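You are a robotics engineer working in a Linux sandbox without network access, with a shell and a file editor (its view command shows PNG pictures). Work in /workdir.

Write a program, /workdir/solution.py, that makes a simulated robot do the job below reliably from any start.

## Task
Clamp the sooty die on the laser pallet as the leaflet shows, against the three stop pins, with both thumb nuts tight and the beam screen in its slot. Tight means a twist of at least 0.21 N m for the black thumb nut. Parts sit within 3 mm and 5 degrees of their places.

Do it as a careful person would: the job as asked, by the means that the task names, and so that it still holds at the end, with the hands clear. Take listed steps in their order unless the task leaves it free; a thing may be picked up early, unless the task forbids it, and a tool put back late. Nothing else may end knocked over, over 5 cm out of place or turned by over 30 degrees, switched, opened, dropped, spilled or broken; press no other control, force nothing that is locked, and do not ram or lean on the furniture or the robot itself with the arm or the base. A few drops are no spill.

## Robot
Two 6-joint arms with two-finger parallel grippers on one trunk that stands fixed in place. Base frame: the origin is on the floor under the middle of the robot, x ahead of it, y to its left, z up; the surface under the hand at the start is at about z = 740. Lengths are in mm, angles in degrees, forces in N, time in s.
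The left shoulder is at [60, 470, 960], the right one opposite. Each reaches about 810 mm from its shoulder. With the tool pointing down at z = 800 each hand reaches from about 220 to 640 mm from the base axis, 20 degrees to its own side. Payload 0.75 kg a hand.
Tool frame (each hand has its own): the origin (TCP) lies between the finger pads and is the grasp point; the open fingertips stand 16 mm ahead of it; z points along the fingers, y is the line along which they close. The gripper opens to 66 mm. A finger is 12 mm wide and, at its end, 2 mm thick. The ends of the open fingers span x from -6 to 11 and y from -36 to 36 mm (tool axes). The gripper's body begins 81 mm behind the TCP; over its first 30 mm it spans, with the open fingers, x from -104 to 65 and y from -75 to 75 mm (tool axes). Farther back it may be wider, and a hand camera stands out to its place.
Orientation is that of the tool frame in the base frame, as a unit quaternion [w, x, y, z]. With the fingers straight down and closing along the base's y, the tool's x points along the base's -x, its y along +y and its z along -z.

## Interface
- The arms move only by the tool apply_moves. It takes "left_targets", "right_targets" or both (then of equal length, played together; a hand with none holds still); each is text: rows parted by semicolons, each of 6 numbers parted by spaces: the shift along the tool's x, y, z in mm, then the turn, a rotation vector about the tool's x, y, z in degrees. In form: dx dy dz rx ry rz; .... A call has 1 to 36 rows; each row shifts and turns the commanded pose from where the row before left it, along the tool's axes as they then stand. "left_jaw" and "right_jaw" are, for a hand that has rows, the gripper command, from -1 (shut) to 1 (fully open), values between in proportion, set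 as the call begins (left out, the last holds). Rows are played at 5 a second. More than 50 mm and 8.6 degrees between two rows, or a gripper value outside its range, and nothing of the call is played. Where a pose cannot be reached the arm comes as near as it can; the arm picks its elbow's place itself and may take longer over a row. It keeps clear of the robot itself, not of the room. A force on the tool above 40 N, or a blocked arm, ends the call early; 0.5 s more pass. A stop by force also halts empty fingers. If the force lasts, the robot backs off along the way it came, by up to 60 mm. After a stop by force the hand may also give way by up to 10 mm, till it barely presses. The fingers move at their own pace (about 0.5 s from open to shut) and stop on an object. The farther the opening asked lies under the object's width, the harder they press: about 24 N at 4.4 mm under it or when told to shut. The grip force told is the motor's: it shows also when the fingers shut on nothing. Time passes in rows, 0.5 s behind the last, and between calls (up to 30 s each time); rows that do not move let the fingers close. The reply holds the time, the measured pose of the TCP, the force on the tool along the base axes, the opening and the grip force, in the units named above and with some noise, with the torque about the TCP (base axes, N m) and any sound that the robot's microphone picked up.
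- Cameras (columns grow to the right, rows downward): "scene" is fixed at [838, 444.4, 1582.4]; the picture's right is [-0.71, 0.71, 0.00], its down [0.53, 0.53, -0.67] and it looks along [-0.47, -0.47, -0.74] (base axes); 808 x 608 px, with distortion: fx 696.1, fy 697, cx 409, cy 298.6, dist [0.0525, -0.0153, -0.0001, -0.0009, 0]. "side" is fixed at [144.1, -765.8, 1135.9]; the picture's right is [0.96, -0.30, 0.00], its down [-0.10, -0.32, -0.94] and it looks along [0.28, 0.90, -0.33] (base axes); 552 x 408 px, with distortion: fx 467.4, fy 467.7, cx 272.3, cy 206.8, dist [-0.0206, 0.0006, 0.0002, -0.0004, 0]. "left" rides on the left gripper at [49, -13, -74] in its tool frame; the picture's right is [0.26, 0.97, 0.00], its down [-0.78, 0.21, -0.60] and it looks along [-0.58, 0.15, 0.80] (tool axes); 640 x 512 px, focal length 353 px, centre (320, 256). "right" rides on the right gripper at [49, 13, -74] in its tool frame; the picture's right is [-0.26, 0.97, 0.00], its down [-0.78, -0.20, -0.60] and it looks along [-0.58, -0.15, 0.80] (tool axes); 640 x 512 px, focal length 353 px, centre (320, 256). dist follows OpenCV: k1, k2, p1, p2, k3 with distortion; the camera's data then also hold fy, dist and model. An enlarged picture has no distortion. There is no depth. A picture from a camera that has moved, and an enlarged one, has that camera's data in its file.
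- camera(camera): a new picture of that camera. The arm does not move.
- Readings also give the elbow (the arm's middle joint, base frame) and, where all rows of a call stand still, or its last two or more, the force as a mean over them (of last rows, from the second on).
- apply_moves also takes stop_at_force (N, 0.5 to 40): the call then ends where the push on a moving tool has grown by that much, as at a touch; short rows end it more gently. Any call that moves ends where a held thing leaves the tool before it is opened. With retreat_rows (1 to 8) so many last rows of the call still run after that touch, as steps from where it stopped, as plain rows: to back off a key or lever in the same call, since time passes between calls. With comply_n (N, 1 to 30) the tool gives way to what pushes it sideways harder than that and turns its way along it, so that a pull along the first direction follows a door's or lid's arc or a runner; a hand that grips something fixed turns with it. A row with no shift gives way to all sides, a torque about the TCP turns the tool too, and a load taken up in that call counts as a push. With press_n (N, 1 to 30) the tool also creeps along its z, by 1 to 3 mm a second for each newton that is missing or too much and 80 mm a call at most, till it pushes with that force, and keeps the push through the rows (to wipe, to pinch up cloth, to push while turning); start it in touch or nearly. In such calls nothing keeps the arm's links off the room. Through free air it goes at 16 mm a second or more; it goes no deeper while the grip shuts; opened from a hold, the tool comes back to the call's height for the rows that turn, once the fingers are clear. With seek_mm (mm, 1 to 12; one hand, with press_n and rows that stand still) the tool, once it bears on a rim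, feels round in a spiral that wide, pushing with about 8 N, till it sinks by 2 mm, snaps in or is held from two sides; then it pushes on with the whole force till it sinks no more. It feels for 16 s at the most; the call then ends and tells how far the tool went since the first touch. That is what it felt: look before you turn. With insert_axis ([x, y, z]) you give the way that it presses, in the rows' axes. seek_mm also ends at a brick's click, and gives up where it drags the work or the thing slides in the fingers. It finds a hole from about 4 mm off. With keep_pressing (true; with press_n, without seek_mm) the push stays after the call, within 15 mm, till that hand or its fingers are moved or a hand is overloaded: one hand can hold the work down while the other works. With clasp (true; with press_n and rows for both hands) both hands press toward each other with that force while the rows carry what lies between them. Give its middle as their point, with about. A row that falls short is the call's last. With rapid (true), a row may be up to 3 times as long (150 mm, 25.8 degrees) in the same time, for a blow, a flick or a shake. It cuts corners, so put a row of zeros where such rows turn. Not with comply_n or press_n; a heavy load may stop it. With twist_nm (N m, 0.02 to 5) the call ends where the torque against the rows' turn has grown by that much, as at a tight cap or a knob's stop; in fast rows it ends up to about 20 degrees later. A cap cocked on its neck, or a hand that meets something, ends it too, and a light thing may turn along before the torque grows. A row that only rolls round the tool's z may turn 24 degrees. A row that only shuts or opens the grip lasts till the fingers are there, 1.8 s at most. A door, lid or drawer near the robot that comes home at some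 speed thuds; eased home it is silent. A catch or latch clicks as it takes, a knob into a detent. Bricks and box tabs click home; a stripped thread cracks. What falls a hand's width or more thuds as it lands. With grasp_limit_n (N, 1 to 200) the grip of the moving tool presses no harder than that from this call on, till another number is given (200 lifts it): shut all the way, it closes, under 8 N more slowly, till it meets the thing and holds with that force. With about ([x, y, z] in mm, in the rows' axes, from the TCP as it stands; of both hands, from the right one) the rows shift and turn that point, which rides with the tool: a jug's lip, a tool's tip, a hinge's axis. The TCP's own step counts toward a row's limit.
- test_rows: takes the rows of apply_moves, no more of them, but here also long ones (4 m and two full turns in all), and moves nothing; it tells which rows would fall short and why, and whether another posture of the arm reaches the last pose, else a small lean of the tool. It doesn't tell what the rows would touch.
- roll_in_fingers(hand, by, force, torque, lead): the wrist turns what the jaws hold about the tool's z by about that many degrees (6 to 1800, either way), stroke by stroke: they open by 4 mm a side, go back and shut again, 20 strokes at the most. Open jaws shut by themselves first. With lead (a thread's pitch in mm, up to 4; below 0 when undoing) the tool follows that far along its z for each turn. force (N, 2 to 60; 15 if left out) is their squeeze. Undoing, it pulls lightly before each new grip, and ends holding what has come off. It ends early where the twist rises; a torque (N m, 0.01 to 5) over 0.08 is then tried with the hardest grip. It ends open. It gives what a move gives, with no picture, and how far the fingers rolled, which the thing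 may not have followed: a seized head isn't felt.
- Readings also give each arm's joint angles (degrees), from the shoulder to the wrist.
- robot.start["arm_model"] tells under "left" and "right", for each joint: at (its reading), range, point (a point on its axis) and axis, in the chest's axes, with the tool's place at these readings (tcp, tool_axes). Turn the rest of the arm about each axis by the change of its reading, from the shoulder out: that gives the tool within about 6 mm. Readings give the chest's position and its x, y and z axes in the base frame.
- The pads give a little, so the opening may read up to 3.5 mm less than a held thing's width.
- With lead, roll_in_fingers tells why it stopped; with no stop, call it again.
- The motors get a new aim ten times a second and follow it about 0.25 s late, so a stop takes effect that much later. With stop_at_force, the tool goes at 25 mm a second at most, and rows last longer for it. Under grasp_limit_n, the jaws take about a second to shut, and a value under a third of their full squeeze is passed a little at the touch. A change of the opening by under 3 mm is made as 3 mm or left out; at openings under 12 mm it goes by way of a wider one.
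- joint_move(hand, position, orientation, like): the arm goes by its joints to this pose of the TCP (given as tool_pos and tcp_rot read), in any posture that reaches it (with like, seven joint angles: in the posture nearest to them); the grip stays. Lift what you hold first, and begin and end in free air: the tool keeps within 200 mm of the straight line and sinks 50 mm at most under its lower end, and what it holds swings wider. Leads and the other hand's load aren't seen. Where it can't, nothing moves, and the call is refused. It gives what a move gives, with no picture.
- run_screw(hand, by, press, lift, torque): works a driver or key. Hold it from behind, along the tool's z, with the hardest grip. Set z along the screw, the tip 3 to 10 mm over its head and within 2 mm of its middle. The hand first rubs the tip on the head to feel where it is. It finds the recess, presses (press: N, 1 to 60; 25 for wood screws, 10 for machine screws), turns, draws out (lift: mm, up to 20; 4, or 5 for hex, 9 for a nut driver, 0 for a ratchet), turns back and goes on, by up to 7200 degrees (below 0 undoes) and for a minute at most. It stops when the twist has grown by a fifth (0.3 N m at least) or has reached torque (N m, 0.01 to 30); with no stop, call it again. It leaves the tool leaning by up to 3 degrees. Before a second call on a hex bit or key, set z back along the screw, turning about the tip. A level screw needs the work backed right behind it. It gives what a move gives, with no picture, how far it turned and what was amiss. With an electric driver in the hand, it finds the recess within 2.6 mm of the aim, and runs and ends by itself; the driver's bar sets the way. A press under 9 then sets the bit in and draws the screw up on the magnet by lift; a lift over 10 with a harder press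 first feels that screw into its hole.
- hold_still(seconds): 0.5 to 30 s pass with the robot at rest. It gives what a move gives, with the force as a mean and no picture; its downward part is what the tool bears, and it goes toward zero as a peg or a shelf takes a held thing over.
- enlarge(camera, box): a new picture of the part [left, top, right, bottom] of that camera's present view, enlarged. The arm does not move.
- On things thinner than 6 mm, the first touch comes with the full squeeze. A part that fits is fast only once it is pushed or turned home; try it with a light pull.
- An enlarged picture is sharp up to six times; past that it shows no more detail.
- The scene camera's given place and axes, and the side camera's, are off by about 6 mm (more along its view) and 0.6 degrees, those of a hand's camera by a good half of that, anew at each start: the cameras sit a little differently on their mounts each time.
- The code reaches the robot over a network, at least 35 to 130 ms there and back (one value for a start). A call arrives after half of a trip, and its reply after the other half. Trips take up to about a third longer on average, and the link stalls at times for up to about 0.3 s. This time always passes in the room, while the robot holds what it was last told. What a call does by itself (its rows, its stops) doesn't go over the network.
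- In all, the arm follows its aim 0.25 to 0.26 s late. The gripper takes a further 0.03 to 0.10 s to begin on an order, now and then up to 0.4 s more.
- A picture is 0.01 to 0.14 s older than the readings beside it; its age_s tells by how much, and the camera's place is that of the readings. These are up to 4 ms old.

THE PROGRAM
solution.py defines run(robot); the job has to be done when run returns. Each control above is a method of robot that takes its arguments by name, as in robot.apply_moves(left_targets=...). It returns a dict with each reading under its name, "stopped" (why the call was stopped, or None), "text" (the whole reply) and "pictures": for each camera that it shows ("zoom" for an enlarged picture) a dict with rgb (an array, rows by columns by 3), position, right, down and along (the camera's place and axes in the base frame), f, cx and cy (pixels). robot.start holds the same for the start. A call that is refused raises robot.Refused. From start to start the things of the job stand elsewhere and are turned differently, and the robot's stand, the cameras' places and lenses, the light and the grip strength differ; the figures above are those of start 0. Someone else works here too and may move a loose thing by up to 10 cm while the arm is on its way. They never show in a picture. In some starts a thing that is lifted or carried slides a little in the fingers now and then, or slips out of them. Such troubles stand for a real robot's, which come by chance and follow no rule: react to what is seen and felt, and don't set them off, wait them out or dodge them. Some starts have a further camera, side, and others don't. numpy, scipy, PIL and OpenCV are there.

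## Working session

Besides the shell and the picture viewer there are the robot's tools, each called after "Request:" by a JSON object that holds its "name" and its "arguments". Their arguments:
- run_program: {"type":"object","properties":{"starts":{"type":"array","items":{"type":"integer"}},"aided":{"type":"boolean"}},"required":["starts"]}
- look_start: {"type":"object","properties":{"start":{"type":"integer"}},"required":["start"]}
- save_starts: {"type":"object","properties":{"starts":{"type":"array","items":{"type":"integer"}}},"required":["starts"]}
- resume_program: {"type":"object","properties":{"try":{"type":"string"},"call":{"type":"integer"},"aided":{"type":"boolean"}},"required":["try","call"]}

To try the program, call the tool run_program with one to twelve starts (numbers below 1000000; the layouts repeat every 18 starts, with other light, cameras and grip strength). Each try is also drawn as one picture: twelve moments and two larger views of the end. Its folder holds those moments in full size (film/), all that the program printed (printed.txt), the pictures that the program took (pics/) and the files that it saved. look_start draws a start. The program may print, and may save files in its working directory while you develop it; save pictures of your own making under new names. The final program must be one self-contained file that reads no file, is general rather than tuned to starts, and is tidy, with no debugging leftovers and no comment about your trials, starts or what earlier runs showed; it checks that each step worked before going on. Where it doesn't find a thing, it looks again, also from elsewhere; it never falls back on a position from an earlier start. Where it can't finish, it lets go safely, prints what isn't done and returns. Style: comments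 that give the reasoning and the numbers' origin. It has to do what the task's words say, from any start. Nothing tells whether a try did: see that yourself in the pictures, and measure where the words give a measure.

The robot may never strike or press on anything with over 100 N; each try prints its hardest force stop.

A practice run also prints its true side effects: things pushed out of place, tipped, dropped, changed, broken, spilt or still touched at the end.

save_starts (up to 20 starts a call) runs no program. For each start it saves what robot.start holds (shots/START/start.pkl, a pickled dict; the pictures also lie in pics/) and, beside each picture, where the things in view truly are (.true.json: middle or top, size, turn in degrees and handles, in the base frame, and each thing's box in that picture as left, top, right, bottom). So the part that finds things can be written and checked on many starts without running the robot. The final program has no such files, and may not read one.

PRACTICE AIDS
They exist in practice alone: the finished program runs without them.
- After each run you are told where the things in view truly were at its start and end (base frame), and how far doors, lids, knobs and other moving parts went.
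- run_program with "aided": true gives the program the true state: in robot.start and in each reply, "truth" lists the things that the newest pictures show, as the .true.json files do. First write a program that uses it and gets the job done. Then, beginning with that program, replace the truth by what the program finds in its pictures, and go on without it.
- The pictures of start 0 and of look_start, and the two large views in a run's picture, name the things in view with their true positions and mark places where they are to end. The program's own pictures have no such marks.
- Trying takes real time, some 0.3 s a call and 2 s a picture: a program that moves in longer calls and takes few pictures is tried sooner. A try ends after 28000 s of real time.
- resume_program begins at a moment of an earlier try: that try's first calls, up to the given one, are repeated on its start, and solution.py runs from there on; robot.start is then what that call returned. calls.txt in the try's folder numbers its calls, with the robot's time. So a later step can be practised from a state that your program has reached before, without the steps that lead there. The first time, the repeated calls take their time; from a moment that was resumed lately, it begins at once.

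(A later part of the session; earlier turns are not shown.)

```bash
cd /workdir; cat src/25_kit.py src/30_chain.py
```

```text
# ---------------------------------------------------------------------------
# The kit. The world's origin is the middle of the pallet's top; x points away
# from the robot, y to its left. Sizes are measured in the hand cameras' pictures.
# ---------------------------------------------------------------------------

BOARD_TOP, TABLE_TOP, TABLE_FRONT, TABLE_LEFT = -20.0, -32.0, -225.0, 465.0
BOARD = Shape().block((-159, -319.5, BOARD_TOP - 1), (74.5, 319.5, BOARD_TOP))
BOARD_COLOUR = np.array([160, 153, 128])     # in the middling light in which the parts' colours are given
STUDS = [np.array([0.0, y, 63.4]) for y in (70, -70)]      # their tips
RIBS = np.array([(-114.0, -95, -12), (-114, -228, -12)])     # the straps are kept on these
SCREEN_RAILS = pose(rot_z(90), (48, -228, 15))      # the screen's pose in them
RINGS = [(38, 173), (38, 229), (38, 285), (-28, 191), (-28, 257)]


def pallet_shape():
    shape = Shape(1.5).box((-62.5, -120, BOARD_TOP), (62.5, 120, 0))
    for hole in ((32.3, 24), (32.3, -24), (0, 50.3), (0, 100), (0, -100)):
        shape.circle(np.r_[hole, 0], 5.2)
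    for y in (24, -24):
        shape.rectangle((-22.45, y - 6.55), (22.45, y + 6.55), 0)
    shape.rectangle((48.8, -60.4), (55.2, 60.4), 0)
    for stud in STUDS:
        shape.lathe([(4, 0), (4, stud[2] - 1), (3, stud[2])], stud * (1, 1, 0))
    return shape


def fixture_shape():
    """The pallet and the board under it."""
    shape = pallet_shape()
    shape.rectangle((-159, -319.5), (74.5, 319.5), BOARD_TOP - 0.5)
    shape.block((-159, -319.5, TABLE_TOP), (74.5, 319.5, BOARD_TOP - 0.5))
    for ring in RINGS:
        shape.lathe([(9.95, BOARD_TOP), (9.95, -10)], np.r_[ring, 0]).circle(np.r_[ring, -10], 5.75)
    for x in (38.4, 51.6):      # the rails that hold the beam screen
        shape.box((x, -268.4, BOARD_TOP), (x + 6, -188.4, -4.6))
    for x, y, z in RIBS:
        shape.block((x - 11, y - 20, BOARD_TOP), (x + 11, y + 20, z - 0.3))
    return shape


# A finger's sections as (z, least x, most x, least y, most y) in the tool's frame, with the gripper
# shut. It is a wedge with a round knuckle behind it; what it can touch is reckoned as a hull round both.
FINGER_HULL = [(16, -1, 8.9, -0.1, 1.9), (-14, -11.4, 19.3, 2.8, 15), (-40, -21, 33, 5, 28), (-72, -21, 28, 7, 29)]
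FINGER_ITSELF = [(16, -1, 8.9, -0.1, 1.9), (-40, -21, 21.5, 6, 27), (-52, -21, 31, 7.5, 27), (-72, -21, 28, 9.6, 29)]


def finger_shape(sections, side):
    shape = Shape()
    for pair in zip(sections, sections[1:]):
        shape.solids.append(Solid([(x, side * y, z) for z, x0, x1, y0, y1 in pair
                                   for x in (x0, x1) for y in (y0, y1)]))
    return shape


def fingertip_outline(opening):
    """The three edges of each fingertip that the hand's camera sees against the background."""
    shape, facing = Shape(0.7), unit((1, 0, -1))
    for side in (1, -1):
        for a, b in [((-1, -0.13, 16), (8.9, -0.13, 16)), ((-1, -0.13, 16), (-7.95, 1.8, -4)),
                     ((8.9, 1.9, 16), (12.9, 10.6, -4))]:
            shape.line(*[(x, side * (opening / 2 + y), z) for x, y, z in (a, b)], facing, facing)
    return shape


PALLET, FIXTURE = pallet_shape(), fixture_shape()
FINGERS, FINGERS_SEEN = ({side: finger_shape(sections, side) for side in (1, -1)}
                         for sections in (FINGER_HULL, FINGER_ITSELF))

LEVEL = 3.0     # degrees; a fit gives a small part's tilt to about one


def is_level(R):
    return np.abs(R[2]).max() > np.cos(LEVEL * DEG)


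class Kind:
    """A kind of part. Its frame lies in its middle, z up as it is fitted, x along its length.

    colour is its ranges of hue (degrees), saturation and value; rests are the ways it can stand
    or lie, the usual one first; turns are those that leave it the same, if it isn't round.
    """

    def __init__(self, name, shape, colour, rests, turns=None):
        self.name, self.shape, self.colour, self.rests = name, shape, colour, rests
        self.round = turns is None
        self.turns = np.array([pose(R) for R in turns or [rot_z(a) for a in range(0, 360, 10)]])
        self.corners = np.vstack([solid.corners for solid in shape.solids])
        self.half = self.corners.max(0)
        self.skin = np.vstack([solid.skin(15) for solid in shape.solids])

    def foot(self, R):
        """How far its middle is over its lowest point, turned by R."""
        return -(self.corners @ R[2]).min()

    def levelled(self, T):
        """T made level where it is so within a fit's error; a lying round part gets its y level."""
        R = T[:3, :3]
        if self.round and abs(R[2, 2]) < np.cos(LEVEL * DEG):
            return T @ pose(rot_z(heading(R[2])))
        upmost = R[:, np.abs(R[2]).argmax()]
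        return pose(shortest_turn(upmost * np.sign(upmost[2]), UP) @ R, T[:3, 3]) if is_level(R) else T

    def nearest_alike(self, T, to):
        """The pose that looks the same as T and is turned least from the pose to."""
        if self.round:
            return pose(shortest_turn(to[:3, 2], T[:3, 2]) @ to[:3, :3], T[:3, 3])
        return max(T @ self.turns, key=lambda A: np.trace(A[:3, :3].T @ to[:3, :3]))

    def difference(self, A, B):
        """How far apart two poses of it are, in mm and in degrees."""
        step = step_between(A, self.nearest_alike(B, A))
        return norm(step[:3]), norm(step[3:])

    def headings(self, rest, step):
        """The rest turned about the vertical in steps of about so many degrees, none twice."""
        alike = lambda yaw: self.difference(pose(rest), pose(rot_z(yaw) @ rest))[1] < 1
        period = 0 if alike(90) else 180 if alike(180) else 360
        return [rot_z(a) @ rest for a in np.linspace(0, period, max(round(period / step), 1), endpoint=False)]


def turned_shape(height, *profiles):
    shape = Shape(0.5)
    for profile in profiles:
        shape.lathe(profile, (0, 0, -height / 2))
    return shape


def box_shape(half, rounding, holes=()):
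    shape = Shape(0.8).box(-np.array(half), half, rounding)
    for x, radius, face in holes:
        shape.circle(np.array([x, 0, face * half[2]]), radius, (0, face), (0, face))
    return shape


SHANK = [(3.6, 0), (5, 1.4), (5, 12)]
HALF_TURNS = [np.eye(3), rot_z(180), rot_x(180), rot_y(180)]
NUT_WIDTH = 29.5
STUD_HOLE = -2.3        # where along a strap; the hole for the post's peg is 30 farther

AS_FITTED, ON_SIDE, ON_END, UPSIDE_DOWN = np.eye(3), rot_x(90), rot_y(90), rot_x(180)
LEANING = rot_y(24)     # a bar with one end on the board and the other on the table

PIN = Kind("stop pin", turned_shape(38, SHANK, [(8, 12), (8, 36.5), (6.5, 38)]),
           ((-22, 22), (0.42, 1), (0.08, 1)), (AS_FITTED, ON_SIDE, UPSIDE_DOWN))
POST = Kind("heel post", turned_shape(53, SHANK, [(9, 12), (9, 45.6), (8.6, 46)], [(3, 46), (3, 51.4), (1.4, 53)]),
            ((-180, 180), (0, 0.6), (0, 1)), (AS_FITTED, ON_SIDE))      # a mirror: any pale colour
NUT = Kind("thumb nut", turned_shape(15, [(9, 0), (9, 4)], [(14.6, 4), (14.6, 14.4), (14, 15)])
           .circle(7.5 * UP, 4.3).circle(-7.5 * UP, 5.2, (0, -1), (0, -1)),
           ((-180, 180), (0, 0.6), (0, 0.38)), (AS_FITTED, ON_SIDE, UPSIDE_DOWN))
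NUT.shape.least_share = 0.45        # black as it is, its inner edges hardly show
BAR = Kind("rest bar", box_shape((22, 6, 10.5), 0.4),
           ((26, 62), (0.45, 1), (0.12, 1)), (AS_FITTED, ON_SIDE, LEANING, ON_END), HALF_TURNS)
DIE = Kind("die", box_shape((42, 24, 9), 0.6, [(16, 11.45, 1), (-16, 11.45, 1)]),
           ((-180, 180), (0, 0.25), (0, 0.5)), (AS_FITTED, UPSIDE_DOWN, ON_SIDE, ON_END), HALF_TURNS[:2])
STRAP = Kind("strap clamp", box_shape((39, 12, 6), 0.4, [(STUD_HOLE + dx, r, face) for face in (1, -1)
                                                        for dx, r in ((0, 5), (30, 4.1))]),
             ((-165, -115), (0.3, 1), (0.05, 1)), (AS_FITTED, ON_SIDE, ON_END), HALF_TURNS[::2])
SCREEN = Kind("beam screen", box_shape((60, 3, 35), 0.35),      # flat, it would be too wide for the fingers
              ((95, 165), (0.3, 1), (0.05, 1)), (AS_FITTED,), HALF_TURNS)

# In N, as the arm bears them; the small parts' weight is lost in the joints' friction.
WEIGHTS = {DIE: 5.0, STRAP: 1.5}


class Seat:
    """Where a part is put. On its way down it can first catch on something entry mm higher.

    lead is the point of it that has to find its way in. It may come down off its place by aside,
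    and turned about the lead by rock; well past the entry it then goes over till it is off by
    over, to lean on what is there. Let go, a rocked part drops level.
    The task allows 3 mm and 5 degrees; slack leaves room for what a picture can be off by.
    """

    def __init__(self, kind, T, entry=0, lead=None, aside=(0, 0), over=(0, 0), rock=(0, 0, 0), slack=(2.2, 3.8)):
        self.kind, self.pose, self.entry, self.slack = kind, T, entry, slack
        self.aside, self.over, self.rock = np.array(aside), np.array(over), np.array(rock)
        self.lead = apply(T, -kind.foot(T[:3, :3]) * T[2, :3] if lead is None else lead)

    def mirrored(self):
        """The same seat, entered with the part's other end first."""
        twin = copy.copy(self)
        twin.lead = apply(turned_about(rot_z(180), self.pose[:3, 3]), self.lead)
        twin.aside, twin.over, twin.rock = -self.aside, -self.over, -self.rock
        return twin

    def way_in(self):
        """The motions that take the part from its place to each step of its way there, and lower.

        The steps are so short that catching on a rim does no harm.
        """
        steps = [(*self.aside, self.entry + z) for z in (3, 1, -1, -3, -5.5)]
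        if self.aside.any():
            steps += [(*off, self.entry - 5.5) for off in ((self.aside + self.over) / 2, self.over)]
        steps += [(*self.over, z) for z in np.arange(self.entry - 8, -7.5, -2.5)]
        return [shift(*step) @ turned_about(rot_vec(self.rock), self.lead) for step in steps]

    def holds(self, T):
        return all(np.less(self.kind.difference(self.pose, T), self.slack))

    def __str__(self):
        return f"the {self.kind.name} at ({self.pose[0, 3]:.0f}, {self.pose[1, 3]:.0f}) on the pallet"


THREAD_START, NUT_HOME, THREAD_PITCH = 61.5, 53.6, 1.25     # heights of a nut's middle; an M8 thread

# The leaflet's steps, in its order. The nuts are tightened before the last one.
SEATS = [
    *(Seat(PIN, shift(x, y, 7), 12) for x, y in ((32.3, 24), (32.3, -24), (0, 50.3))),
    # Pockets and slot leave under half a millimetre: one end goes in first and feels for its wall.
    # The rock is such that the other end is just inside when the first is at the bottom.
    *(Seat(BAR, shift(0, y, 5.5), 5, (-22, 0, -10.5), (1.8, 0), (-1.8, 0), (0, -5, 0)) for y in (24, -24)),
    # The die comes down clear of the pins' heads and then goes over against them. They have so much play
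    # that they would give way to a push, and the laden arm slides on outward by most of a millimetre.
    Seat(DIE, pose(rot_z(90), (0.3, 0.3, 25)), 10, aside=(-2.2, -1.5), over=(-0.6, 0.3), slack=(1.9, 2.5)),
    *(Seat(POST, shift(0, y, 14.5), 12) for y in (100, -100)),
    *(Seat(STRAP, pose(rot_z(a)) @ shift(70 - STUD_HOLE, 0, 40), 29.5, (STUD_HOLE, 0, -6)) for a in (90, -90)),
    *(Seat(NUT, shift(0, y, THREAD_START), 9.5, slack=(2.2, 8)) for y in (70, -70)),
    Seat(SCREEN, pose(rot_z(90), (52, 0, 22)), 13, (-60, 0, -35), (0, 3), (0, -2.1), (3.7, 0, 0)),
]
# ---------------------------------------------------------------------------
# An arm's joints: where the readings say the tool is, and where it truly is.
# ---------------------------------------------------------------------------

# Link lengths as robot.start["arm_model"] gives them: the upper arm is cranked.
UPPER_ARM = np.array([59.55, 0.0, 300.0])
FOREARM, HAND = 300.0, 199.7
CRANK = np.arctan2(UPPER_ARM[0], UPPER_ARM[2]) / DEG


class Chain:
    """The six moving joints of one arm, and a Kalman filter for what their readings leave out.

    The filter's state is: the joints' offsets (6), the arm's stand (6), the hand's seat (6),
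    the bending of shoulder and elbow (2), and a rest that holds only near the last view (6).
    The task puts the joints' errors at 2 to 6 degrees in all; the stand is at first unknown.
    """

    DOUBT = np.r_[[2.0] * 6, 90, 90, 20, 0.7, 0.7, 8, [1.5] * 3, [0.4] * 3, 0.5, 0.5, [0.4] * 3, [0.1] * 3]
    NEAR = 30.0     # degrees of joint travel over which the rest fades

    def __init__(self, sign):
        self.sign = sign        # 1 for the right arm, -1 for the left, whose joints count mirrored
        self.shoulder = np.array([60.0, -470.0 * sign, 960.0])
        self.base = shift(-470, -40, -772)      # first guess: the pallet lies amid the hands' reach
        self.state = np.zeros(len(self.DOUBT))
        self.spread = np.diag(self.DOUBT ** 2)
        self.seen_at = np.zeros(6)

    def links(self, q):
        """The elbow, the wrist and the tool's pose, in the base frame."""
        waist = rot_z(self.sign * q[0])
        forearm = waist @ rot_y(q[1] + q[2])
        R = forearm @ rot_z(self.sign * q[3]) @ rot_y(q[4]) @ rot_z(self.sign * q[5])
        elbow = self.shoulder + waist @ rot_y(q[1]) @ UPPER_ARM
        wrist = elbow + FOREARM * forearm[:, 2]
        return elbow, wrist, pose(R, wrist + HAND * R[:, 2])

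    def forward(self, q):
        return self.links(q)[2]

    def inverse(self, T):
        """The joints, elbow up, for one pose or a stack of them; out of reach the elbow is straight."""
        w = T[..., :3, 3] - HAND * T[..., :3, 2] - self.shoulder
        upper = norm(UPPER_ARM)
        d = np.clip(norm(w), 60, upper + FOREARM - 0.01)
        waist = np.arctan2(w[..., 1], w[..., 0])
        lean = (np.arctan2(norm(w[..., :2]), w[..., 2])
                - np.arccos((upper ** 2 + d ** 2 - FOREARM ** 2) / (2 * upper * d)))
        bend = np.arccos((d ** 2 - upper ** 2 - FOREARM ** 2) / (2 * upper * FOREARM))
        forearm = Rotation.from_euler("ZY", np.stack([waist, lean + bend], -1)).as_matrix()
        M = np.swapaxes(forearm, -1, -2) @ T[..., :3, :3]
        q = np.stack([self.sign * waist, lean, bend, self.sign * np.arctan2(M[..., 1, 2], M[..., 0, 2]),
                      np.arccos(np.clip(M[..., 2, 2], -1, 1)),
                      self.sign * np.arctan2(M[..., 2, 1], -M[..., 2, 0])], -1)
        return q / DEG + np.array([0, -CRANK, CRANK, 0, 0, 0])

    def bending(self, q):
        """How far out from the shoulder and from the elbow the hand's weight hangs, in forearms."""
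        levers = np.zeros(np.shape(q))
        levers[..., 2] = np.sin((q[..., 1] + q[..., 2]) * DEG)
        levers[..., 1] = np.sin((q[..., 1] + CRANK) * DEG) + levers[..., 2]
        return levers

    def _fading(self, q):
        return np.exp(-norm(q - self.seen_at) / self.NEAR)

    def _offsets(self, q, state):
        return state[:6] + np.r_[0, state[18:20], 0, 0, 0] * self.bending(q)

    def stand(self, state=None):
        """The base frame's pose in the world, as this arm's shoulder gives it."""
        state = self.state if state is None else state
        return self.base @ shift(*state[6:9]) @ turned_about(rot_vec(state[9:12]), self.shoulder)

    def _model(self, q, state):
        return stepped(self.stand(state) @ self.forward(q + self._offsets(q, state)), state[12:18] + state[20:])

    def true_pose(self, q):
        """The tool's pose in the world at these readings."""
        return self._model(q, self.state * np.r_[np.ones(20), np.full(6, self._fading(q))])

    def joints_for(self, T):
        """The readings at which the tool truly is at the world pose T, or at each of a stack."""
        q, rest = self.seen_at, 0
        for _ in range(3 if T.ndim == 2 else 1):
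            hand = stepped(np.eye(4), self.state[12:18] + rest * self.state[20:])
            bent = self.inverse(inv(self.stand()) @ T @ inv(hand))
            q = bent - self._offsets(bent - self._offsets(bent, self.state), self.state)
            rest = self._fading(q)
        return q

    def _jacobian(self, q, state):
        T = self._model(q, state)
        return np.array([step_between(T, self._model(q, state + d)) * 100
                         for d in np.eye(len(state)) / 100]).T

    def move_on(self, q):
        """Carry the filter to the readings q. Gives the doubt of the tool's pose there."""
        keep = np.r_[np.ones(20), np.full(6, self._fading(q))]
        self.state = self.state * keep
        self.spread = self.spread * np.outer(keep, keep) + np.diag((1 - keep ** 2) * self.DOUBT ** 2)
        self.seen_at = q
        J = self._jacobian(q, self.state)
        return np.sqrt(np.diag(J @ self.spread @ J.T))

    def doubt_pallet(self, mm, degrees):
        """The pallet, and with it the world's frame, may have been pushed and turned by so much."""
        axes = self.base[:3, :3]
        turn = np.r_[np.cross(UP, apply(self.stand(), self.shoulder)) @ axes * DEG, UP @ axes] * degrees
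        self.spread[6:12, 6:12] += np.outer(turn, turn) + np.diag([mm ** 2] * 2 + [0] * 4)

    def learn(self, T, spread):
        """Take in that the tool was seen at T, with that covariance, where the filter now stands."""
        # The readings are rounded to 0.1 mm and about 0.05 degrees.
        spread = spread + np.diag([0.1] * 3 + [0.05] * 3) ** 2
        state = self.state
        for _ in range(3):
            J = self._jacobian(self.seen_at, state)
            gain = self.spread @ J.T @ np.linalg.inv(J @ self.spread @ J.T + spread)
            miss = step_between(self._model(self.seen_at, state), T)
            state = self.state + gain @ (miss + J @ (state - self.state))
        self.state, self.spread = state, self.spread - gain @ J @ self.spread
```

```bash
cd /workdir; cat src/35_site.py src/40_arm.py
```

```text
# ---------------------------------------------------------------------------
# What stands where, and how much room that leaves a hand.
# ---------------------------------------------------------------------------

def leaflet_shape():
    """The leaflet on its easel: 420 wide, leaning back by 30 degrees. Origin: amid its lower edge."""
    shape, front = Shape(3.0), unit((-0.87, 0, 0.5))
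    sheet = [(1, -210, 2), (1, 210, 2), (152, 210, 264), (152, -210, 264)]
    for k in range(4):
        shape.line(sheet[k - 1], sheet[k], front, front)
    shape.solids.append(Solid([(x, y, z) for x, z in ((0, 0), (153, 265), (195, 0)) for y in (-210, 210)]))
    return shape


LEAFLET = leaflet_shape()
# Till the leaflet is found, it is taken to stand anywhere from 25 mm behind the board on.
UNSEEN_LEAFLET = [(LEAFLET, shift(100, y, TABLE_TOP)) for y in (-200, 200)]
# A heap of clothes, some 85 mm high, lies on the table past the board's right end.
CLUTTER = Shape()
CLUTTER.solids.append(Solid([(x, y, z) for x in (30, 450) for y, z in (
    (-395, TABLE_TOP), (-395, 10), (-460, 80), (-650, 80), (-650, TABLE_TOP))]))
# The robot's own platform, in its base frame.
PLATFORM = Shape().block((-200, -620, 700), (182, 620, 840))
# The gripper behind the fingers, in the tool's frame: rail, body and wrist, and the two cameras.
GRIPPER = (Shape().block((-15, -76, -98), (28, 76, -72)).block((-35, -40, -240), (30, 40, -72))
           .block((25, -35, -125), (65, 35, -72)).block((-112, -27, -138), (-35, 27, -98)))
GRIPPER_SKIN = np.vstack([solid.skin(18) for solid in GRIPPER.solids])
FINGER_SKIN = np.vstack([solid.skin(spacing) for solid, spacing in zip(FINGERS[1].solids, (5, 8, 10))])
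FINGER_SKIN[FINGER_SKIN[:, 2] > 15.9, 2] = 17.5     # the tips touch 1.5 mm sooner than they show
FINGER_TIPS = np.tile(FINGER_SKIN[:, 2] > -15, 2)


def finger_points(opening):
    return np.vstack([(FINGER_SKIN + (0, opening / 2, 0)) * (1, side, 1) for side in (1, -1)])


class Heights:
    """The height of the highest thing over each square millimetre, also widened by each of MARGINS.

    A hand that is over this map is free of everything, and so is its way straight up.
    """

    MARGINS = (1, 3, 5, 9, 20)
    CORNER, CELLS = np.array([-450, -650]), np.array([900, 1350])

    def __init__(self, things):
        z = np.full(self.CELLS, TABLE_TOP, np.float32)
        for shape, T in things:
            for solid in shape.solids:
                self._add(z, solid, T)
        self.maps = {0: z}
        for last, margin in zip((0,) + self.MARGINS, self.MARGINS):
            form, size = cv2.MORPH_ELLIPSE if margin < 10 else cv2.MORPH_RECT, 2 * (margin - last) + 1
            self.maps[margin] = cv2.dilate(self.maps[last], cv2.getStructuringElement(form, (size, size)))

    def _cells(self, points):
        return np.clip(np.rint(points[..., :2] - self.CORNER).astype(int), 0, self.CELLS - 1)

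    def _add(self, z, solid, T):
        cells = self._cells(apply(T, solid.corners))
        (i0, j0), (i1, j1) = cells.min(0), cells.max(0) + 1
        x, y = np.ogrid[i0:i1, j0:j1]
        top, bottom = np.inf, -np.inf
        for n, d in zip(solid.n @ T[:3, :3].T, solid.d):
            room = d + n @ T[:3, 3] + 0.5 * norm(n[:2]) - n[0] * (x + self.CORNER[0]) - n[1] * (y + self.CORNER[1])
            if n[2] > -1e-6:
                top = np.minimum(top, room / max(n[2], 1e-6))
            else:
                bottom = np.maximum(bottom, room / n[2])
        z[i0:i1, j0:j1] = np.maximum(z[i0:i1, j0:j1], np.where(top >= bottom, top, TABLE_TOP))

    def level(self, points, margin=0):
        cells = self._cells(np.asarray(points, float))
        return self.maps[margin][cells[..., 0], cells[..., 1]]

    def gaps(self, points, margins):
        """For each margin, how high the lowest of each set of points is over all that lies that near it."""
        cells = self._cells(points)
        index = cells[..., 0] * self.CELLS[1] + cells[..., 1]
        return np.array([(points[..., 2] - self.maps[margin].take(index)).min(-1) for margin in margins])

    def gap(self, points, margin):
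        return self.gaps(points, [margin])[0]


def ground(points):
    """The level of pallet, ribs, board or table under each point."""
    x, y = points[..., 0], points[..., 1]
    on_pallet = (np.abs(x) < 62.5) & (np.abs(y) < 120)
    on_ribs = (np.abs(x - RIBS[0, 0]) < 11) & (np.abs(y[..., None] - RIBS[:, 1]).min(-1) < 20)
    on_board = (-159 < x) & (x < 74.5) & (np.abs(y) < 319.5)
    return np.select([on_pallet, on_ribs, on_board], [0, RIBS[0, 2], BOARD_TOP], TABLE_TOP)


class Part:
    def __init__(self, kind):
        self.kind, self.pose = kind, None
        self.holder = None      # the hand that has it
        self.seat = None        # the seat that it was seen in

    @property
    def place(self):
        """Its pose now, in a hand or not."""
        return self.holder.tool @ self.holder.hold if self.holder else self.pose

    def seen_at(self, T):
        """Take in a measured pose. What is within a fit's error of resting level does rest level."""
        self.pose = self.kind.levelled(T)
        over = self.pose[2, 3] - self.kind.foot(self.pose[:3, :3]) - ground(self.pose[:3, 3])
        self.pose = shift(z=-over * (abs(over) < 2.5)) @ self.pose


class Site:
    def __init__(self):
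        self.parts, self.hands = [], []
        self.clues = []         # where parts were last, that have gone missing
        self.leaflet = UNSEEN_LEAFLET
        self.chance = np.random.default_rng(0)

    def lacks(self, kind):
        return sum(seat.kind is kind for seat in SEATS) > sum(part.kind is kind for part in self.parts)

    def empty_seats(self):
        return [seat for seat in SEATS if not any(part.seat is seat for part in self.parts)]

    def taken(self, point):
        """Whether a known part is there; no two of them can be nearer than the thinnest is wide."""
        return any(norm(point - part.place[:3, 3]) < 11 for part in self.parts)

    def record(self, part, T):
        """Note where a part was seen, and whether that is in a seat."""
        part.seen_at(T)
        part.seat = None
        part.seat = next((seat for seat in self.empty_seats() if seat.kind is part.kind and seat.holds(T)), None)
        if part not in self.parts:
            self.parts.append(part)

    def lose(self, part):
        self.clues.append(part.place[:3, 3] * (1, 1, 0))
        self.parts.remove(part)

    def doubt_pallet(self, mm, degrees):
        for hand in self.hands:
            hand.doubt_pallet(mm, degrees)

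    def base(self):
        """The robot's base frame in the world."""
        left, right = (apply(hand.stand(), hand.shoulder) for hand in self.hands)
        return pose(rot_z(heading(left - right) - 90), (left + right) / 2) @ shift(-60, 0, -960)

    def other(self, hand):
        return self.hands[hand is self.hands[0]]

    def loose(self, without=None):
        """The parts as (shape, pose)."""
        return [(part.kind.shape, part.place) for part in self.parts if part is not without]

    def covers(self, hand, without=None):
        """What may hide something from this hand's camera, apart from pallet and board."""
        return self.loose(without) + self.other(hand).body()

    def heights(self, hand, without=None, alone=False):
        """All that this hand can run into; alone, once the other hand is out of the way."""
        return Heights((self.loose(without) if alone else self.covers(hand, without)) + self.leaflet
                       + [(FIXTURE, np.eye(4)), (CLUTTER, np.eye(4)), (PLATFORM, self.base())])
# ---------------------------------------------------------------------------
# Moving an arm whose joints are soft and stick, and looking with its camera.
# ---------------------------------------------------------------------------

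PICTURE = np.array([640, 512])
FULL_OPENING = 66.0


class Trouble(Exception):
    """A step went wrong in a way that a fresh look and another try may mend."""


class Hopeless(Exception):
    """The job cannot go on."""


class Arm(Chain):
    # A joint slides once its aim leads it by this much (degrees), and gravity pulls the
    # shoulder and the elbow down by SAG for each forearm's length of lever. Both are
    # first guesses from free moves; the leads are learnt anew as the arm works.
    FRICTION = np.array([0.12, 1.12, 0.37, 0.1, 0.15, 0.13])
    SAG = np.array([0, 0.9, 0.36, 0, 0, 0])
    STIFFNESS = np.array([4500.0, 3000.0])      # N mm a degree, of shoulder and elbow
    LIFTS = 11.9        # N m that the shoulder is sure to raise; it holds and lowers far more

    def __init__(self, robot, side):
        super().__init__(1 if side == "right" else -1)
        self.robot, self.side = robot, side
        self.band, self.bias = self.FRICTION.copy(), np.zeros(6)
        self.way = np.zeros(6)          # which way each joint's aim now leads it
        self.load = 0.0                 # N that the hand carries
        self.aim_known, self.squeezing = False, False
        self._read(robot.start)
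        self.aim = self.q.copy()        # the joints of the commanded pose
        self.goal = self.q.copy()       # the joints at which the arm was last meant to be
        first = View(robot.start["pictures"][side])
        self.focal = first.f
        self.mount = self.stated_mount = inv(self.forward(self.q)) @ first.stated

    def _read(self, reply):
        self.reply = reply
        w, x, y, z = reply[self.side + "_tcp_rot"]
        self.q = self.inverse(pose(Rotation.from_quat((x, y, z, w)).as_matrix(), reply[self.side + "_tool_pos"]))
        self.opening = reply[self.side + "_gripper_width"]
        self.force = np.array(reply.get(self.side + "_mean force", reply[self.side + "_wrist_force"]))
        if reply.get("stopped"):
            # After a stop the robot commands the pose that it measures.
            self.aim, self.goal, self.way, self.aim_known = self.q.copy(), self.q.copy(), np.zeros(6), False
            raise Trouble(f"the {self.side} arm was stopped: {reply['stopped']}")

    @property
    def tool(self):
        return self.true_pose(self.q)

    def aim_for(self, q, way):
        """The aim that takes the joints to q when they move the given ways (-1 to 1; 0 holds them)."""
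        aim = q + self.bias + way * self.band - self.SAG * self.bending(q)
        elbow, _, T = self.links(q)
        aim[1:3] -= self.load * norm(T[:2, 3] - np.array([self.shoulder, elbow])[:, :2]) / self.STIFFNESS
        aim[2] = max(aim[2], CRANK + 6)
        return aim

    def play(self, aims, opening=None, **options):
        """Command these joint aims, a row each (more where a row would be too long)."""
        rows = []
        for aim in aims:
            step = step_between(self.forward(self.aim), self.forward(aim))
            count = int(max(norm(step[:3]) / 44, norm(step[3:]) / 8, np.abs(aim - self.aim).max() / 12)) + 1
            poses = [self.forward(q) for q in np.linspace(self.aim, aim, count + 1)]
            rows += [step_between(a, b) for a, b in zip(poses, poses[1:])]
            self.aim = aim
        if opening is not None:
            self.squeezing = opening == 0
            options[self.side + "_jaw"] = float(np.clip(2 * opening / FULL_OPENING - 1, -1, 1))
        for first in range(0, len(rows), 36):
            text = ";".join(" ".join(f"{v:.4f}" for v in row) for row in rows[first:first + 36])
            self._read(self.robot.apply_moves(**{self.side + "_targets": text}, **options))

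    def reset_aim(self):
        """Rows only add to the commanded pose, which can drift; a joint move, in free air, sets it outright."""
        T = self.forward(self.aim)
        x, y, z, w = Rotation.from_matrix(T[:3, :3]).as_quat().tolist()
        try:
            self._read(self.robot.joint_move(hand=self.side, position=T[:3, 3].tolist(), orientation=[w, x, y, z],
                                             like=list(self.reply[self.side + "_joint angles"])))
            self.aim_known = True
        except self.robot.Refused:
            pass

    def moment(self, q, load):
        """What the weight of the arm's three links and of a load puts on the shoulder, in N m."""
        upper, fore = (q[..., 1] + CRANK) * DEG, (q[..., 1] + q[..., 2]) * DEG
        roll, pitch = q[..., 3] * DEG, q[..., 4] * DEG
        hand = np.sin(fore) * np.cos(pitch) + np.cos(fore) * np.sin(pitch) * np.cos(roll)
        return (6.6 + 0.3 * load) * np.sin(upper) + (3.9 + 0.3 * load) * np.sin(fore) + (0.7 + 0.2 * load) * hand

    def bearable(self, q, before, load):
        """q; but a shoulder that is too laden to rise stays, and the tool leans in to reach the same point."""
        if q[1] >= before[1] or self.moment(before, load) < self.LIFTS:
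            return q
        T, axis = self.forward(q), rot_z(self.sign * q[0])[:, 1]
        leans = np.array([turned_about(rot_vec(a * axis), T[:3, 3]) for a in np.arange(0, 50, 0.1)])
        leaning = self.inverse(leans @ T)
        q = leaning[np.abs(leaning[:, 1] - before[1]).argmin()]
        return np.r_[q[0], before[1], q[2:]]

    def borne(self, path, before, load):
        """The path as the arm can follow it from the joints before."""
        return list(itertools.accumulate(path, lambda last, q: self.bearable(q, last, load), initial=before))[1:]

    def follow(self, path, rest=True, learn=True, **options):
        """Take the joints along path, a row for each point, each joint led the way it has to go."""
        aims, before, way = [], self.q, np.zeros(6)
        for q in self.borne(path, self.q, self.load):
            # A change under 0.04 degrees is lost in the readings' rounding.
            way = np.clip((q - before) / 0.12, -1, 1) * (np.abs(q - before) > 0.04)
            if not aims and np.abs(way - self.way)[1:3].max() > 0.3:
                # Shoulder and elbow take up their friction first, or the wrist would set off without them.
                aims.append(self.aim + (way - self.way) * self.band)
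            aims.append(self.aim_for(q, way))
            before = q
        self.goal, self.way = before, way
        if rest:
            # Left leading, shoulder and elbow would creep on by up to 0.4 mm a second.
            self.way = way * (1, 0, 0, 1, 1, 1)
            aims += [aims[-1]] * 2 + [self.aim_for(self.goal, self.way)]
        self.play(aims, **options)
        if learn:
            # With the wrist nearly straight, its two rolls can't be told apart.
            telling = (np.abs(way) > 0.7) & ((abs(self.q[4]) > 20) | (np.arange(6) < 3))
            miss = np.clip(self.goal - self.q, -0.6, 0.6) * telling
            self.bias = np.clip(self.bias + 0.2 * miss, -2 * self.FRICTION, 2 * self.FRICTION)
            self.band = np.clip(self.band + 0.1 * miss * way, 0.6 * self.FRICTION, 1.4 * self.FRICTION)

    def line(self, here, there, pace):
        """The joints along a straight line between two world poses, pace mm apart at most."""
        step, path = step_between(here, there), []
        for share in np.linspace(0, 1, int(max(norm(step[:3]) / pace, norm(step[3:]) / 7)) + 2)[1:]:
            T = stepped(here, step * share)
            path.append(self.joints_for(T))
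        return path

    def glide(self, T, pace=30.0, **options):
        self.follow(self.line(self.true_pose(self.goal), T, pace), **options)

    def settle(self, T, point, across, height=1.5, turn=0.8, tries=8):
        """Bring the tool to T, till that point of its frame is within so many mm of its place."""
        for _ in range(tries):
            miss = apply(self.tool, point) - apply(T, point)
            angle = norm(step_between(T, self.tool)[3:])
            note("settle", self.side, miss, angle, self.joints_for(T) - self.q)
            if norm(miss[:2]) < across and abs(miss[2]) < height and angle < turn:
                return True
            self.follow([self.joints_for(T)])
        return False

    def grip(self, opening):
        self.play([self.aim] * 2, opening)

    def look(self, at=None, size=None):
        """A picture from the hand's camera; enlarged on a ball of that size round a world point."""
        if at is None:
            picture = self.robot.camera(camera=self.side)["pictures"][self.side]
        else:
            p = apply(inv(self.tool @ self.mount), at)
            span = np.clip(self.focal * size / p[2], PICTURE[1] / 6, PICTURE[1]) * PICTURE / PICTURE[1]
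            corner = np.clip(self.focal * p[:2] / p[2] + PICTURE / 2 - span / 2, 0, PICTURE - span)
            box = [int(v) for v in (*corner, *(corner + span))]
            picture = self.robot.enlarge(camera=self.side, box=box)["pictures"]["zoom"]
        view = View(picture)
        # The picture's own pose is given more finely than the tool's reading, and is newer.
        view.q = self.q = self.inverse(view.stated @ inv(self.stated_mount))
        view.camera = self.tool @ self.mount
        view.fingers = [(shape, inv(self.mount) @ shift(y=side * self.opening / 2))
                        for side, shape in FINGERS_SEEN.items()]
        return view

    def calibrate(self, view, target, others):
        """Correct the arm's model by where the picture shows the target. Tells if it could."""
        doubt = self.move_on(view.q)
        T = self.true_pose(view.q)
        view.camera = T @ self.mount
        fit = fit_edges([view], target, np.eye(4), (3, 3, 3, 1, 1, 1), others, T, (6, 3, 2))
        if doubt.max() > 2 or fit.share < 0.75:
            fit = locate([view], target, np.eye(4), np.clip(doubt, [2] * 3 + [0.5] * 3, [12] * 3 + [3] * 3), others, T)
        # Close over a stud little else of the pallet shows, and that little has to fit well.
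        good = fit.share > 0.55 and fit.count > 60 or fit.share > 0.8 and fit.count > 15
        note("calibrate", self.side, fit.share, fit.count, step_between(T, inv(fit.pose) @ T), doubt)
        if good:
            self.learn(inv(fit.pose) @ T, fit.spread)
            view.camera = self.true_pose(view.q) @ self.mount
        return good

    def find_fingers(self):
        """The camera sits up to 10 mm off its stated place; the fingertips in its picture show where."""
        self.grip(36)
        view = self.look(apply(self.tool, (0, 0, 8)), 70)
        view.camera, view.fingers = self.stated_mount, []
        fit = locate([view], fingertip_outline(self.opening), np.eye(4), (4, 4, 5, 0.3, 0.3, 0.3), pivot=view.camera)
        note("fingers", self.side, fit.share, fit.count, fit.pose[:3, 3])
        if fit.share > 0.8:
            self.mount = inv(fit.pose) @ view.camera
        return fit.share > 0.8
```

```bash
cd /workdir; cat src/45_hand.py src/50_find.py
```

```text
# ---------------------------------------------------------------------------
# Getting about: what a pose costs an arm, ways over things, places to look from.
# ---------------------------------------------------------------------------

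# Readings within which poses are planned: the joints' ranges less what the aims lead by. The
# elbow stays well bent and the wrist off straight, where small moves take large joint travel.
LOWEST = np.array([-100, -60, 34, -110, 12, -168])
HIGHEST = np.array([170, 67, 150, 110, 120, 168])
# Where the hand's camera sees a thing best: amid the half of its picture that the fingers leave free.
SIGHT = unit((0, -0.38, 1))
OVER_LOOSE_PARTS = 60       # the screen in its rails reaches up to 50, a standing post to 33


def strain(q):
    """0 well inside the joints' ranges, up to 3 for each joint near an end, infinite outside."""
    spare = np.minimum(q - LOWEST, HIGHEST - q) / (10, 6, 14, 15, 12, 15)
    return np.where(spare < 0, np.inf, 3 * np.clip(1 - spare, 0, 1) ** 2).sum(-1)


class Hand(Arm):
    def __init__(self, robot, side, site):
        super().__init__(robot, side)
        self.site = site
        self.part, self.hold = None, None       # what it holds, and that part's pose in the tool's frame
        self.width = 0.0                        # of that part, between the pads
        self.dangling = False                   # whether that part has all but slipped out
        self.mishaps = 0                        # how often it got into trouble with a part for the present seat
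        self.gain = np.ones(3)                  # the last white balance of its camera
        self.parked, self.watching = False, None
        self.parking = self.inverse(pose(pointing_down(0), (290, -430 * self.sign, 1010)))

    def body(self):
        """Fingers, gripper and forearm as (shape, world pose)."""
        elbow, wrist, _ = self.links(self.q + self._offsets(self.q, self.state))
        forearm = Shape().block((-45, -45, 0), (45, 45, FOREARM))
        return ([(shape, self.tool @ shift(y=side * self.opening / 2)) for side, shape in FINGERS.items()]
                + [(GRIPPER, self.tool), (forearm, self.stand() @ pose(shortest_turn(UP, wrist - elbow), elbow))])

    def outward(self, point):
        return heading(point - apply(self.stand(), self.shoulder))

    def cloud(self, laden=True):
        """Points all over the hand and what it holds, in the tool's frame."""
        held = [apply(self.hold, self.part.kind.skin)] if self.part and laden else []
        return np.vstack([GRIPPER_SKIN, finger_points(self.opening)[::3], finger_points(FULL_OPENING)[::3], *held])

    def travel(self, T, opening=None):
        """Straight up, across by the joints well clear of everything, and straight down to T."""
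        heights, cloud, start = self.site.heights(self, self.part), self.cloud(), self.true_pose(self.goal)
        for margin, level in itertools.product((20, 9), range(OVER_LOOSE_PARTS, 330, 25)):
            ends = [shift(z=max(level - apply(E, cloud)[:, 2].min(), 0)) @ E for E in (start, T)]
            first, last = (self.joints_for(E) for E in ends)
            count = int(max(np.abs(last - first).max() / 6, norm(step_between(*ends)[:3]) / 40)) + 1
            # Short first and last steps keep the arm, which trails its aim, from cutting the corners.
            swing = [first + (last - first) * k / count for k in (0, 0.3, *range(1, count), count - 0.3, count)]
            rise = self.line(start, ends[0], 25)[:-1]
            tools = np.array([self.true_pose(q) for q in self.borne(rise + swing, self.q, self.load)[len(rise):]])
            if heights.gap(apply(tools, cloud), margin).min() > margin:
                break
        else:
            raise Trouble(f"the {self.side} hand finds no free way")
        self.parked, self.watching = False, None
        self.follow(rise + swing + self.line(ends[1], T, 20), opening=opening)

    def park(self):
        """Wait high up on its own side, out of the other hand's way."""
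        if not self.parked:
            self.travel(self.true_pose(self.parking))
            self.reset_aim()
            self.parked = True

    def look_from(self, point, distance=250, tilt=15, roll=0, facing=None):
        """Go where the camera sees the point, as near to the wished distance and angles as there is room.

        facing is the heading in which to look; left out, it is outward from the shoulder.
        """
        facing = self.outward(point) if facing is None else facing
        poses, costs = [], []
        for farther, lean, turn, swing in itertools.product(
                (0, 40, 80, 130), (-15, 0, 15, 30, 45), (-60, -30, 0, 30, 60), (-60, -30, 0, 30, 60)):
            R = pointing_down(facing + swing, lean, roll + turn)
            poses.append(pose(R, point - R @ apply(self.mount, SIGHT * (distance + farther))))
            costs.append(farther / 30 + abs(lean - tilt) / 12 + abs(turn) / 25 + abs(swing) / 20)
        poses = np.array(poses)
        costs = costs + strain(self.joints_for(poses))
        points = apply(poses, self.cloud())
        too_low = points[..., 2].min(1) < OVER_LOOSE_PARTS + 20
        heights = self.site.heights(self, self.part)
        # Never over the other hand, which has to be free to rise.
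        costs[too_low | (heights.level(points, 20).max(1) > 150) | (heights.gap(points, 20) < 30)] = np.inf
        if np.isinf(costs.min()):
            raise Trouble(f"the {self.side} hand finds no place to look from")
        self.travel(poses[costs.argmin()])

    def take_view(self, target=FIXTURE):
        """A picture, and by it a new correction of the arm's model."""
        view = self.look()
        view.calibrated = self.calibrate(view, target, self.site.covers(self))
        return view

    def balance(self, view):
        """Take the light's colour and strength from the kit board, if enough of that shows."""
        board = view.without(self.site.loose() + [(PALLET, np.eye(4))]).clear & view.cover([(BOARD, np.eye(4))])
        if board.sum() > 3000:
            self.gain = BOARD_COLOUR / np.maximum(np.median(view.smooth[board], axis=0), 20)
        view.gain = self.gain

    def find_pallet(self):
        """Search a picture for the pallet, wherever it may be, and tie the arm's model to it."""
        view = self.look()
        turns = [rot_z(a) for a in range(-20, 21, 4)]
        places = grid(np.arange(-150, 151, 6), np.arange(-210, 211, 6), (-20, 0, 20))
        found = best_poses(scan(view, PALLET, turns, places, 3, 120), turns, places, 15, 5)
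        fit = max((locate([view], FIXTURE, T, (8, 8, 14, 3, 3, 3), tries=2) for _, T in found),
                  key=lambda fit: fit.merit)
        note("pallet", self.side, fit.share, fit.count, step_between(np.eye(4), fit.pose))
        # The true pose has over 0.8 of its edge points on edges, false ones 0.6 at most.
        if fit.share < 0.7 or fit.count < 150:
            return False
        self.move_on(view.q)
        self.learn(inv(fit.pose) @ self.tool, np.diag([2.0] * 3 + [0.5] * 3) ** 2)
        return True

    def get_ready(self):
        """Learn where the camera, the pallet and the joints truly are. Gives the pictures taken."""
        fingers_seen = False
        for y, roll in ((0, 0), (100, 30), (-100, -30), (0, 60), (0, -60)):
            self.look_from(np.array([0.0, y, 0.0]), 330, 5, roll)
            fingers_seen = fingers_seen or self.find_fingers()
            self.grip(FULL_OPENING)
            if fingers_seen and self.find_pallet():
                break
        else:
            raise Hopeless(f"the {self.side} hand's camera does not find the pallet")
        # Rolls and leans that differ widely tell the joints' offsets apart.
        views = []
        for distance, tilt, roll in ((280, 10, 0), (240, 20, -70), (240, 5, 70), (230, 35, 0)):
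            self.look_from(np.zeros(3), distance, tilt, roll)
            views.append(self.take_view())
        return views
# ---------------------------------------------------------------------------
# Finding things: colours and edges in a wide picture suggest where a part may
# be, and an enlarged picture of that place decides.
# ---------------------------------------------------------------------------

def find_leaflet(views):
    """The leaflet's pose, from its outline in all these pictures, or None."""
    turns = [rot_z(a) for a in range(-24, 25, 3)]
    places = grid(np.arange(85, 230, 5), np.arange(-240, 241, 6), [TABLE_TOP])
    scores = sum(scan(view, LEAFLET, turns, places, 3, 50) for view in views)
    fit = max((fit_edges(views, LEAFLET, T, (6, 6, 1, 0.3, 1, 3), [(FIXTURE, np.eye(4))], reaches=(10, 6, 3, 2))
               for _, T in best_poses(scores, turns, places, 12, 5)), key=lambda fit: fit.count)
    return fit.pose if fit.share > 0.7 and fit.count > 250 else None


def coloured(view, kind):
    """The pixels that have this kind's colour."""
    values = wrap(view.hsv[..., 0]), view.hsv[..., 1], view.hsv[..., 2]
    return np.all([(low <= v) & (v <= high) for v, (low, high) in zip(values, kind.colour)], 0)


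def filled(view, mask, kind, T):
    """How much of what the picture can show of a part at T lies in the mask."""
    body = view.cover([(kind.shape, T)]) & view.clear
    return mask[body].sum() / max(body.sum(), 1)


def suggest(view, kind, around, radius):
    """The likeliest places of such a part within radius of a point: (score, poses), the best first."""
    mask = coloured(view, kind) & view.clear
    step, blur = (3, 2) if kind.half.max() < 30 else (4, 3)
    pixels = grid(np.arange(0, view.size[0], step), np.arange(0, view.size[1], step))[:, :2].astype(int)
    # A part's middle lies well inside its colour, and there are edges round about.
    inside = cv2.blur(mask.astype(np.float32), (9, 9)) > 0.6
    edged = cv2.blur(view.edges(blur).max(0), (int(3.5 * kind.half.max()),) * 2) > 30
    pixels = pixels[(inside & edged)[pixels[:, 1], pixels[:, 0]]]
    spots = view.on_level(pixels, BOARD_TOP)
    on_table = (spots[:, 0] > TABLE_FRONT - 30) & (spots[:, 1] < TABLE_LEFT)
    pixels = pixels[on_table & (norm((spots - around)[:, :2]) < radius)]
    rated = []
    for rest in kind.rests if len(pixels) else ():
        height = kind.foot(rest)
        places = view.on_level(pixels, BOARD_TOP + height)
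        places = view.on_level(pixels, (TABLE_TOP if rest is LEANING else ground(places)[:, None]) + height)
        turns = kind.headings(rest, step / kind.half.max() / DEG)
        for score, T in best_poses(scan(view, kind.shape, turns, places, blur), turns, places, 8, 6):
            rated.append((score * min(1.3 * filled(view, mask, kind, T), 1), T))
    groups = []
    for score, T in sorted(rated, key=lambda item: -item[0]):
        group = next((g for g in groups if norm(g[1][0][:3, 3] - T[:3, 3]) < kind.half.max()), None)
        if group is None:
            groups.append((score, [T]))
        elif score > 0.65 * group[0]:
            group[1].append(T)
    return groups


def variants(view, kind, T):
    """Poses that a wide picture can't tell from T: turned over, or on the next level along the sight."""
    eye, found = view.camera[:3, 3], []
    for turn in (AS_FITTED, rot_z(180), rot_x(180), rot_y(180)):
        R = T[:3, :3] @ turn
        for level in (0, RIBS[0, 2], BOARD_TOP, TABLE_TOP):
            p = eye + (T[:3, 3] - eye) * (level + kind.foot(R) - eye[2]) / (T[2, 3] - eye[2])
            feet = apply(pose(R, p), kind.corners)
            new = all(max(kind.difference(pose(R, p), other)) > 1 for other in found)
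            # A level part rests on the highest thing under its middle third, a leaning one on its lowest corner.
            under = [ground((feet + 2 * p) / 3).max()] if is_level(R) else ground(feet[feet[:, 2] < level + 3])
            if new and level in under:
                found.append(pose(R, p))
    return found


def in_full_view(view, kind, T):
    """Whether next to none of the part is cut off by the picture's border or the fingers."""
    return view.sees(apply(T, kind.skin)).mean() > 0.9


def confirm(view, zoom, kind, poses, others):
    """The pose, of these and their variants, that fits the enlarged picture best."""
    fits = []
    for T in (variant for T in poses[:4] for variant in variants(view, kind, T)):
        doubt, upright = ((4, 4, 0.6, 1, 1, 8) if is_level(T[:3, :3]) else (4, 4, 4, 6, 6, 8)), pose(None, T[:3, 3])
        near = fit_edges([view], kind.shape, T, doubt, others, upright, (4, 2)).pose
        fits.append(fit_edges([zoom], kind.shape, near, doubt, others, upright, (10, 5, 2), T))
    best = max(fits, key=lambda fit: fit.merit, default=Fit(poses[0]))
    if 0.25 < best.share < 0.7:
        # Half a match: the part may lean on something, or be turned otherwise than it seemed.
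        starts = [fit.pose for fit in sorted(fits, key=lambda fit: -fit.share)[:2]] + poses[:3]
        freer = max((locate([zoom], kind.shape, T, (3, 3, 4, 10, 10, 10), others, pose(None, T[:3, 3]), 2)
                     for T in starts), key=lambda fit: fit.merit)
        if freer.share > best.share + 0.2:
            return freer
    return best
```

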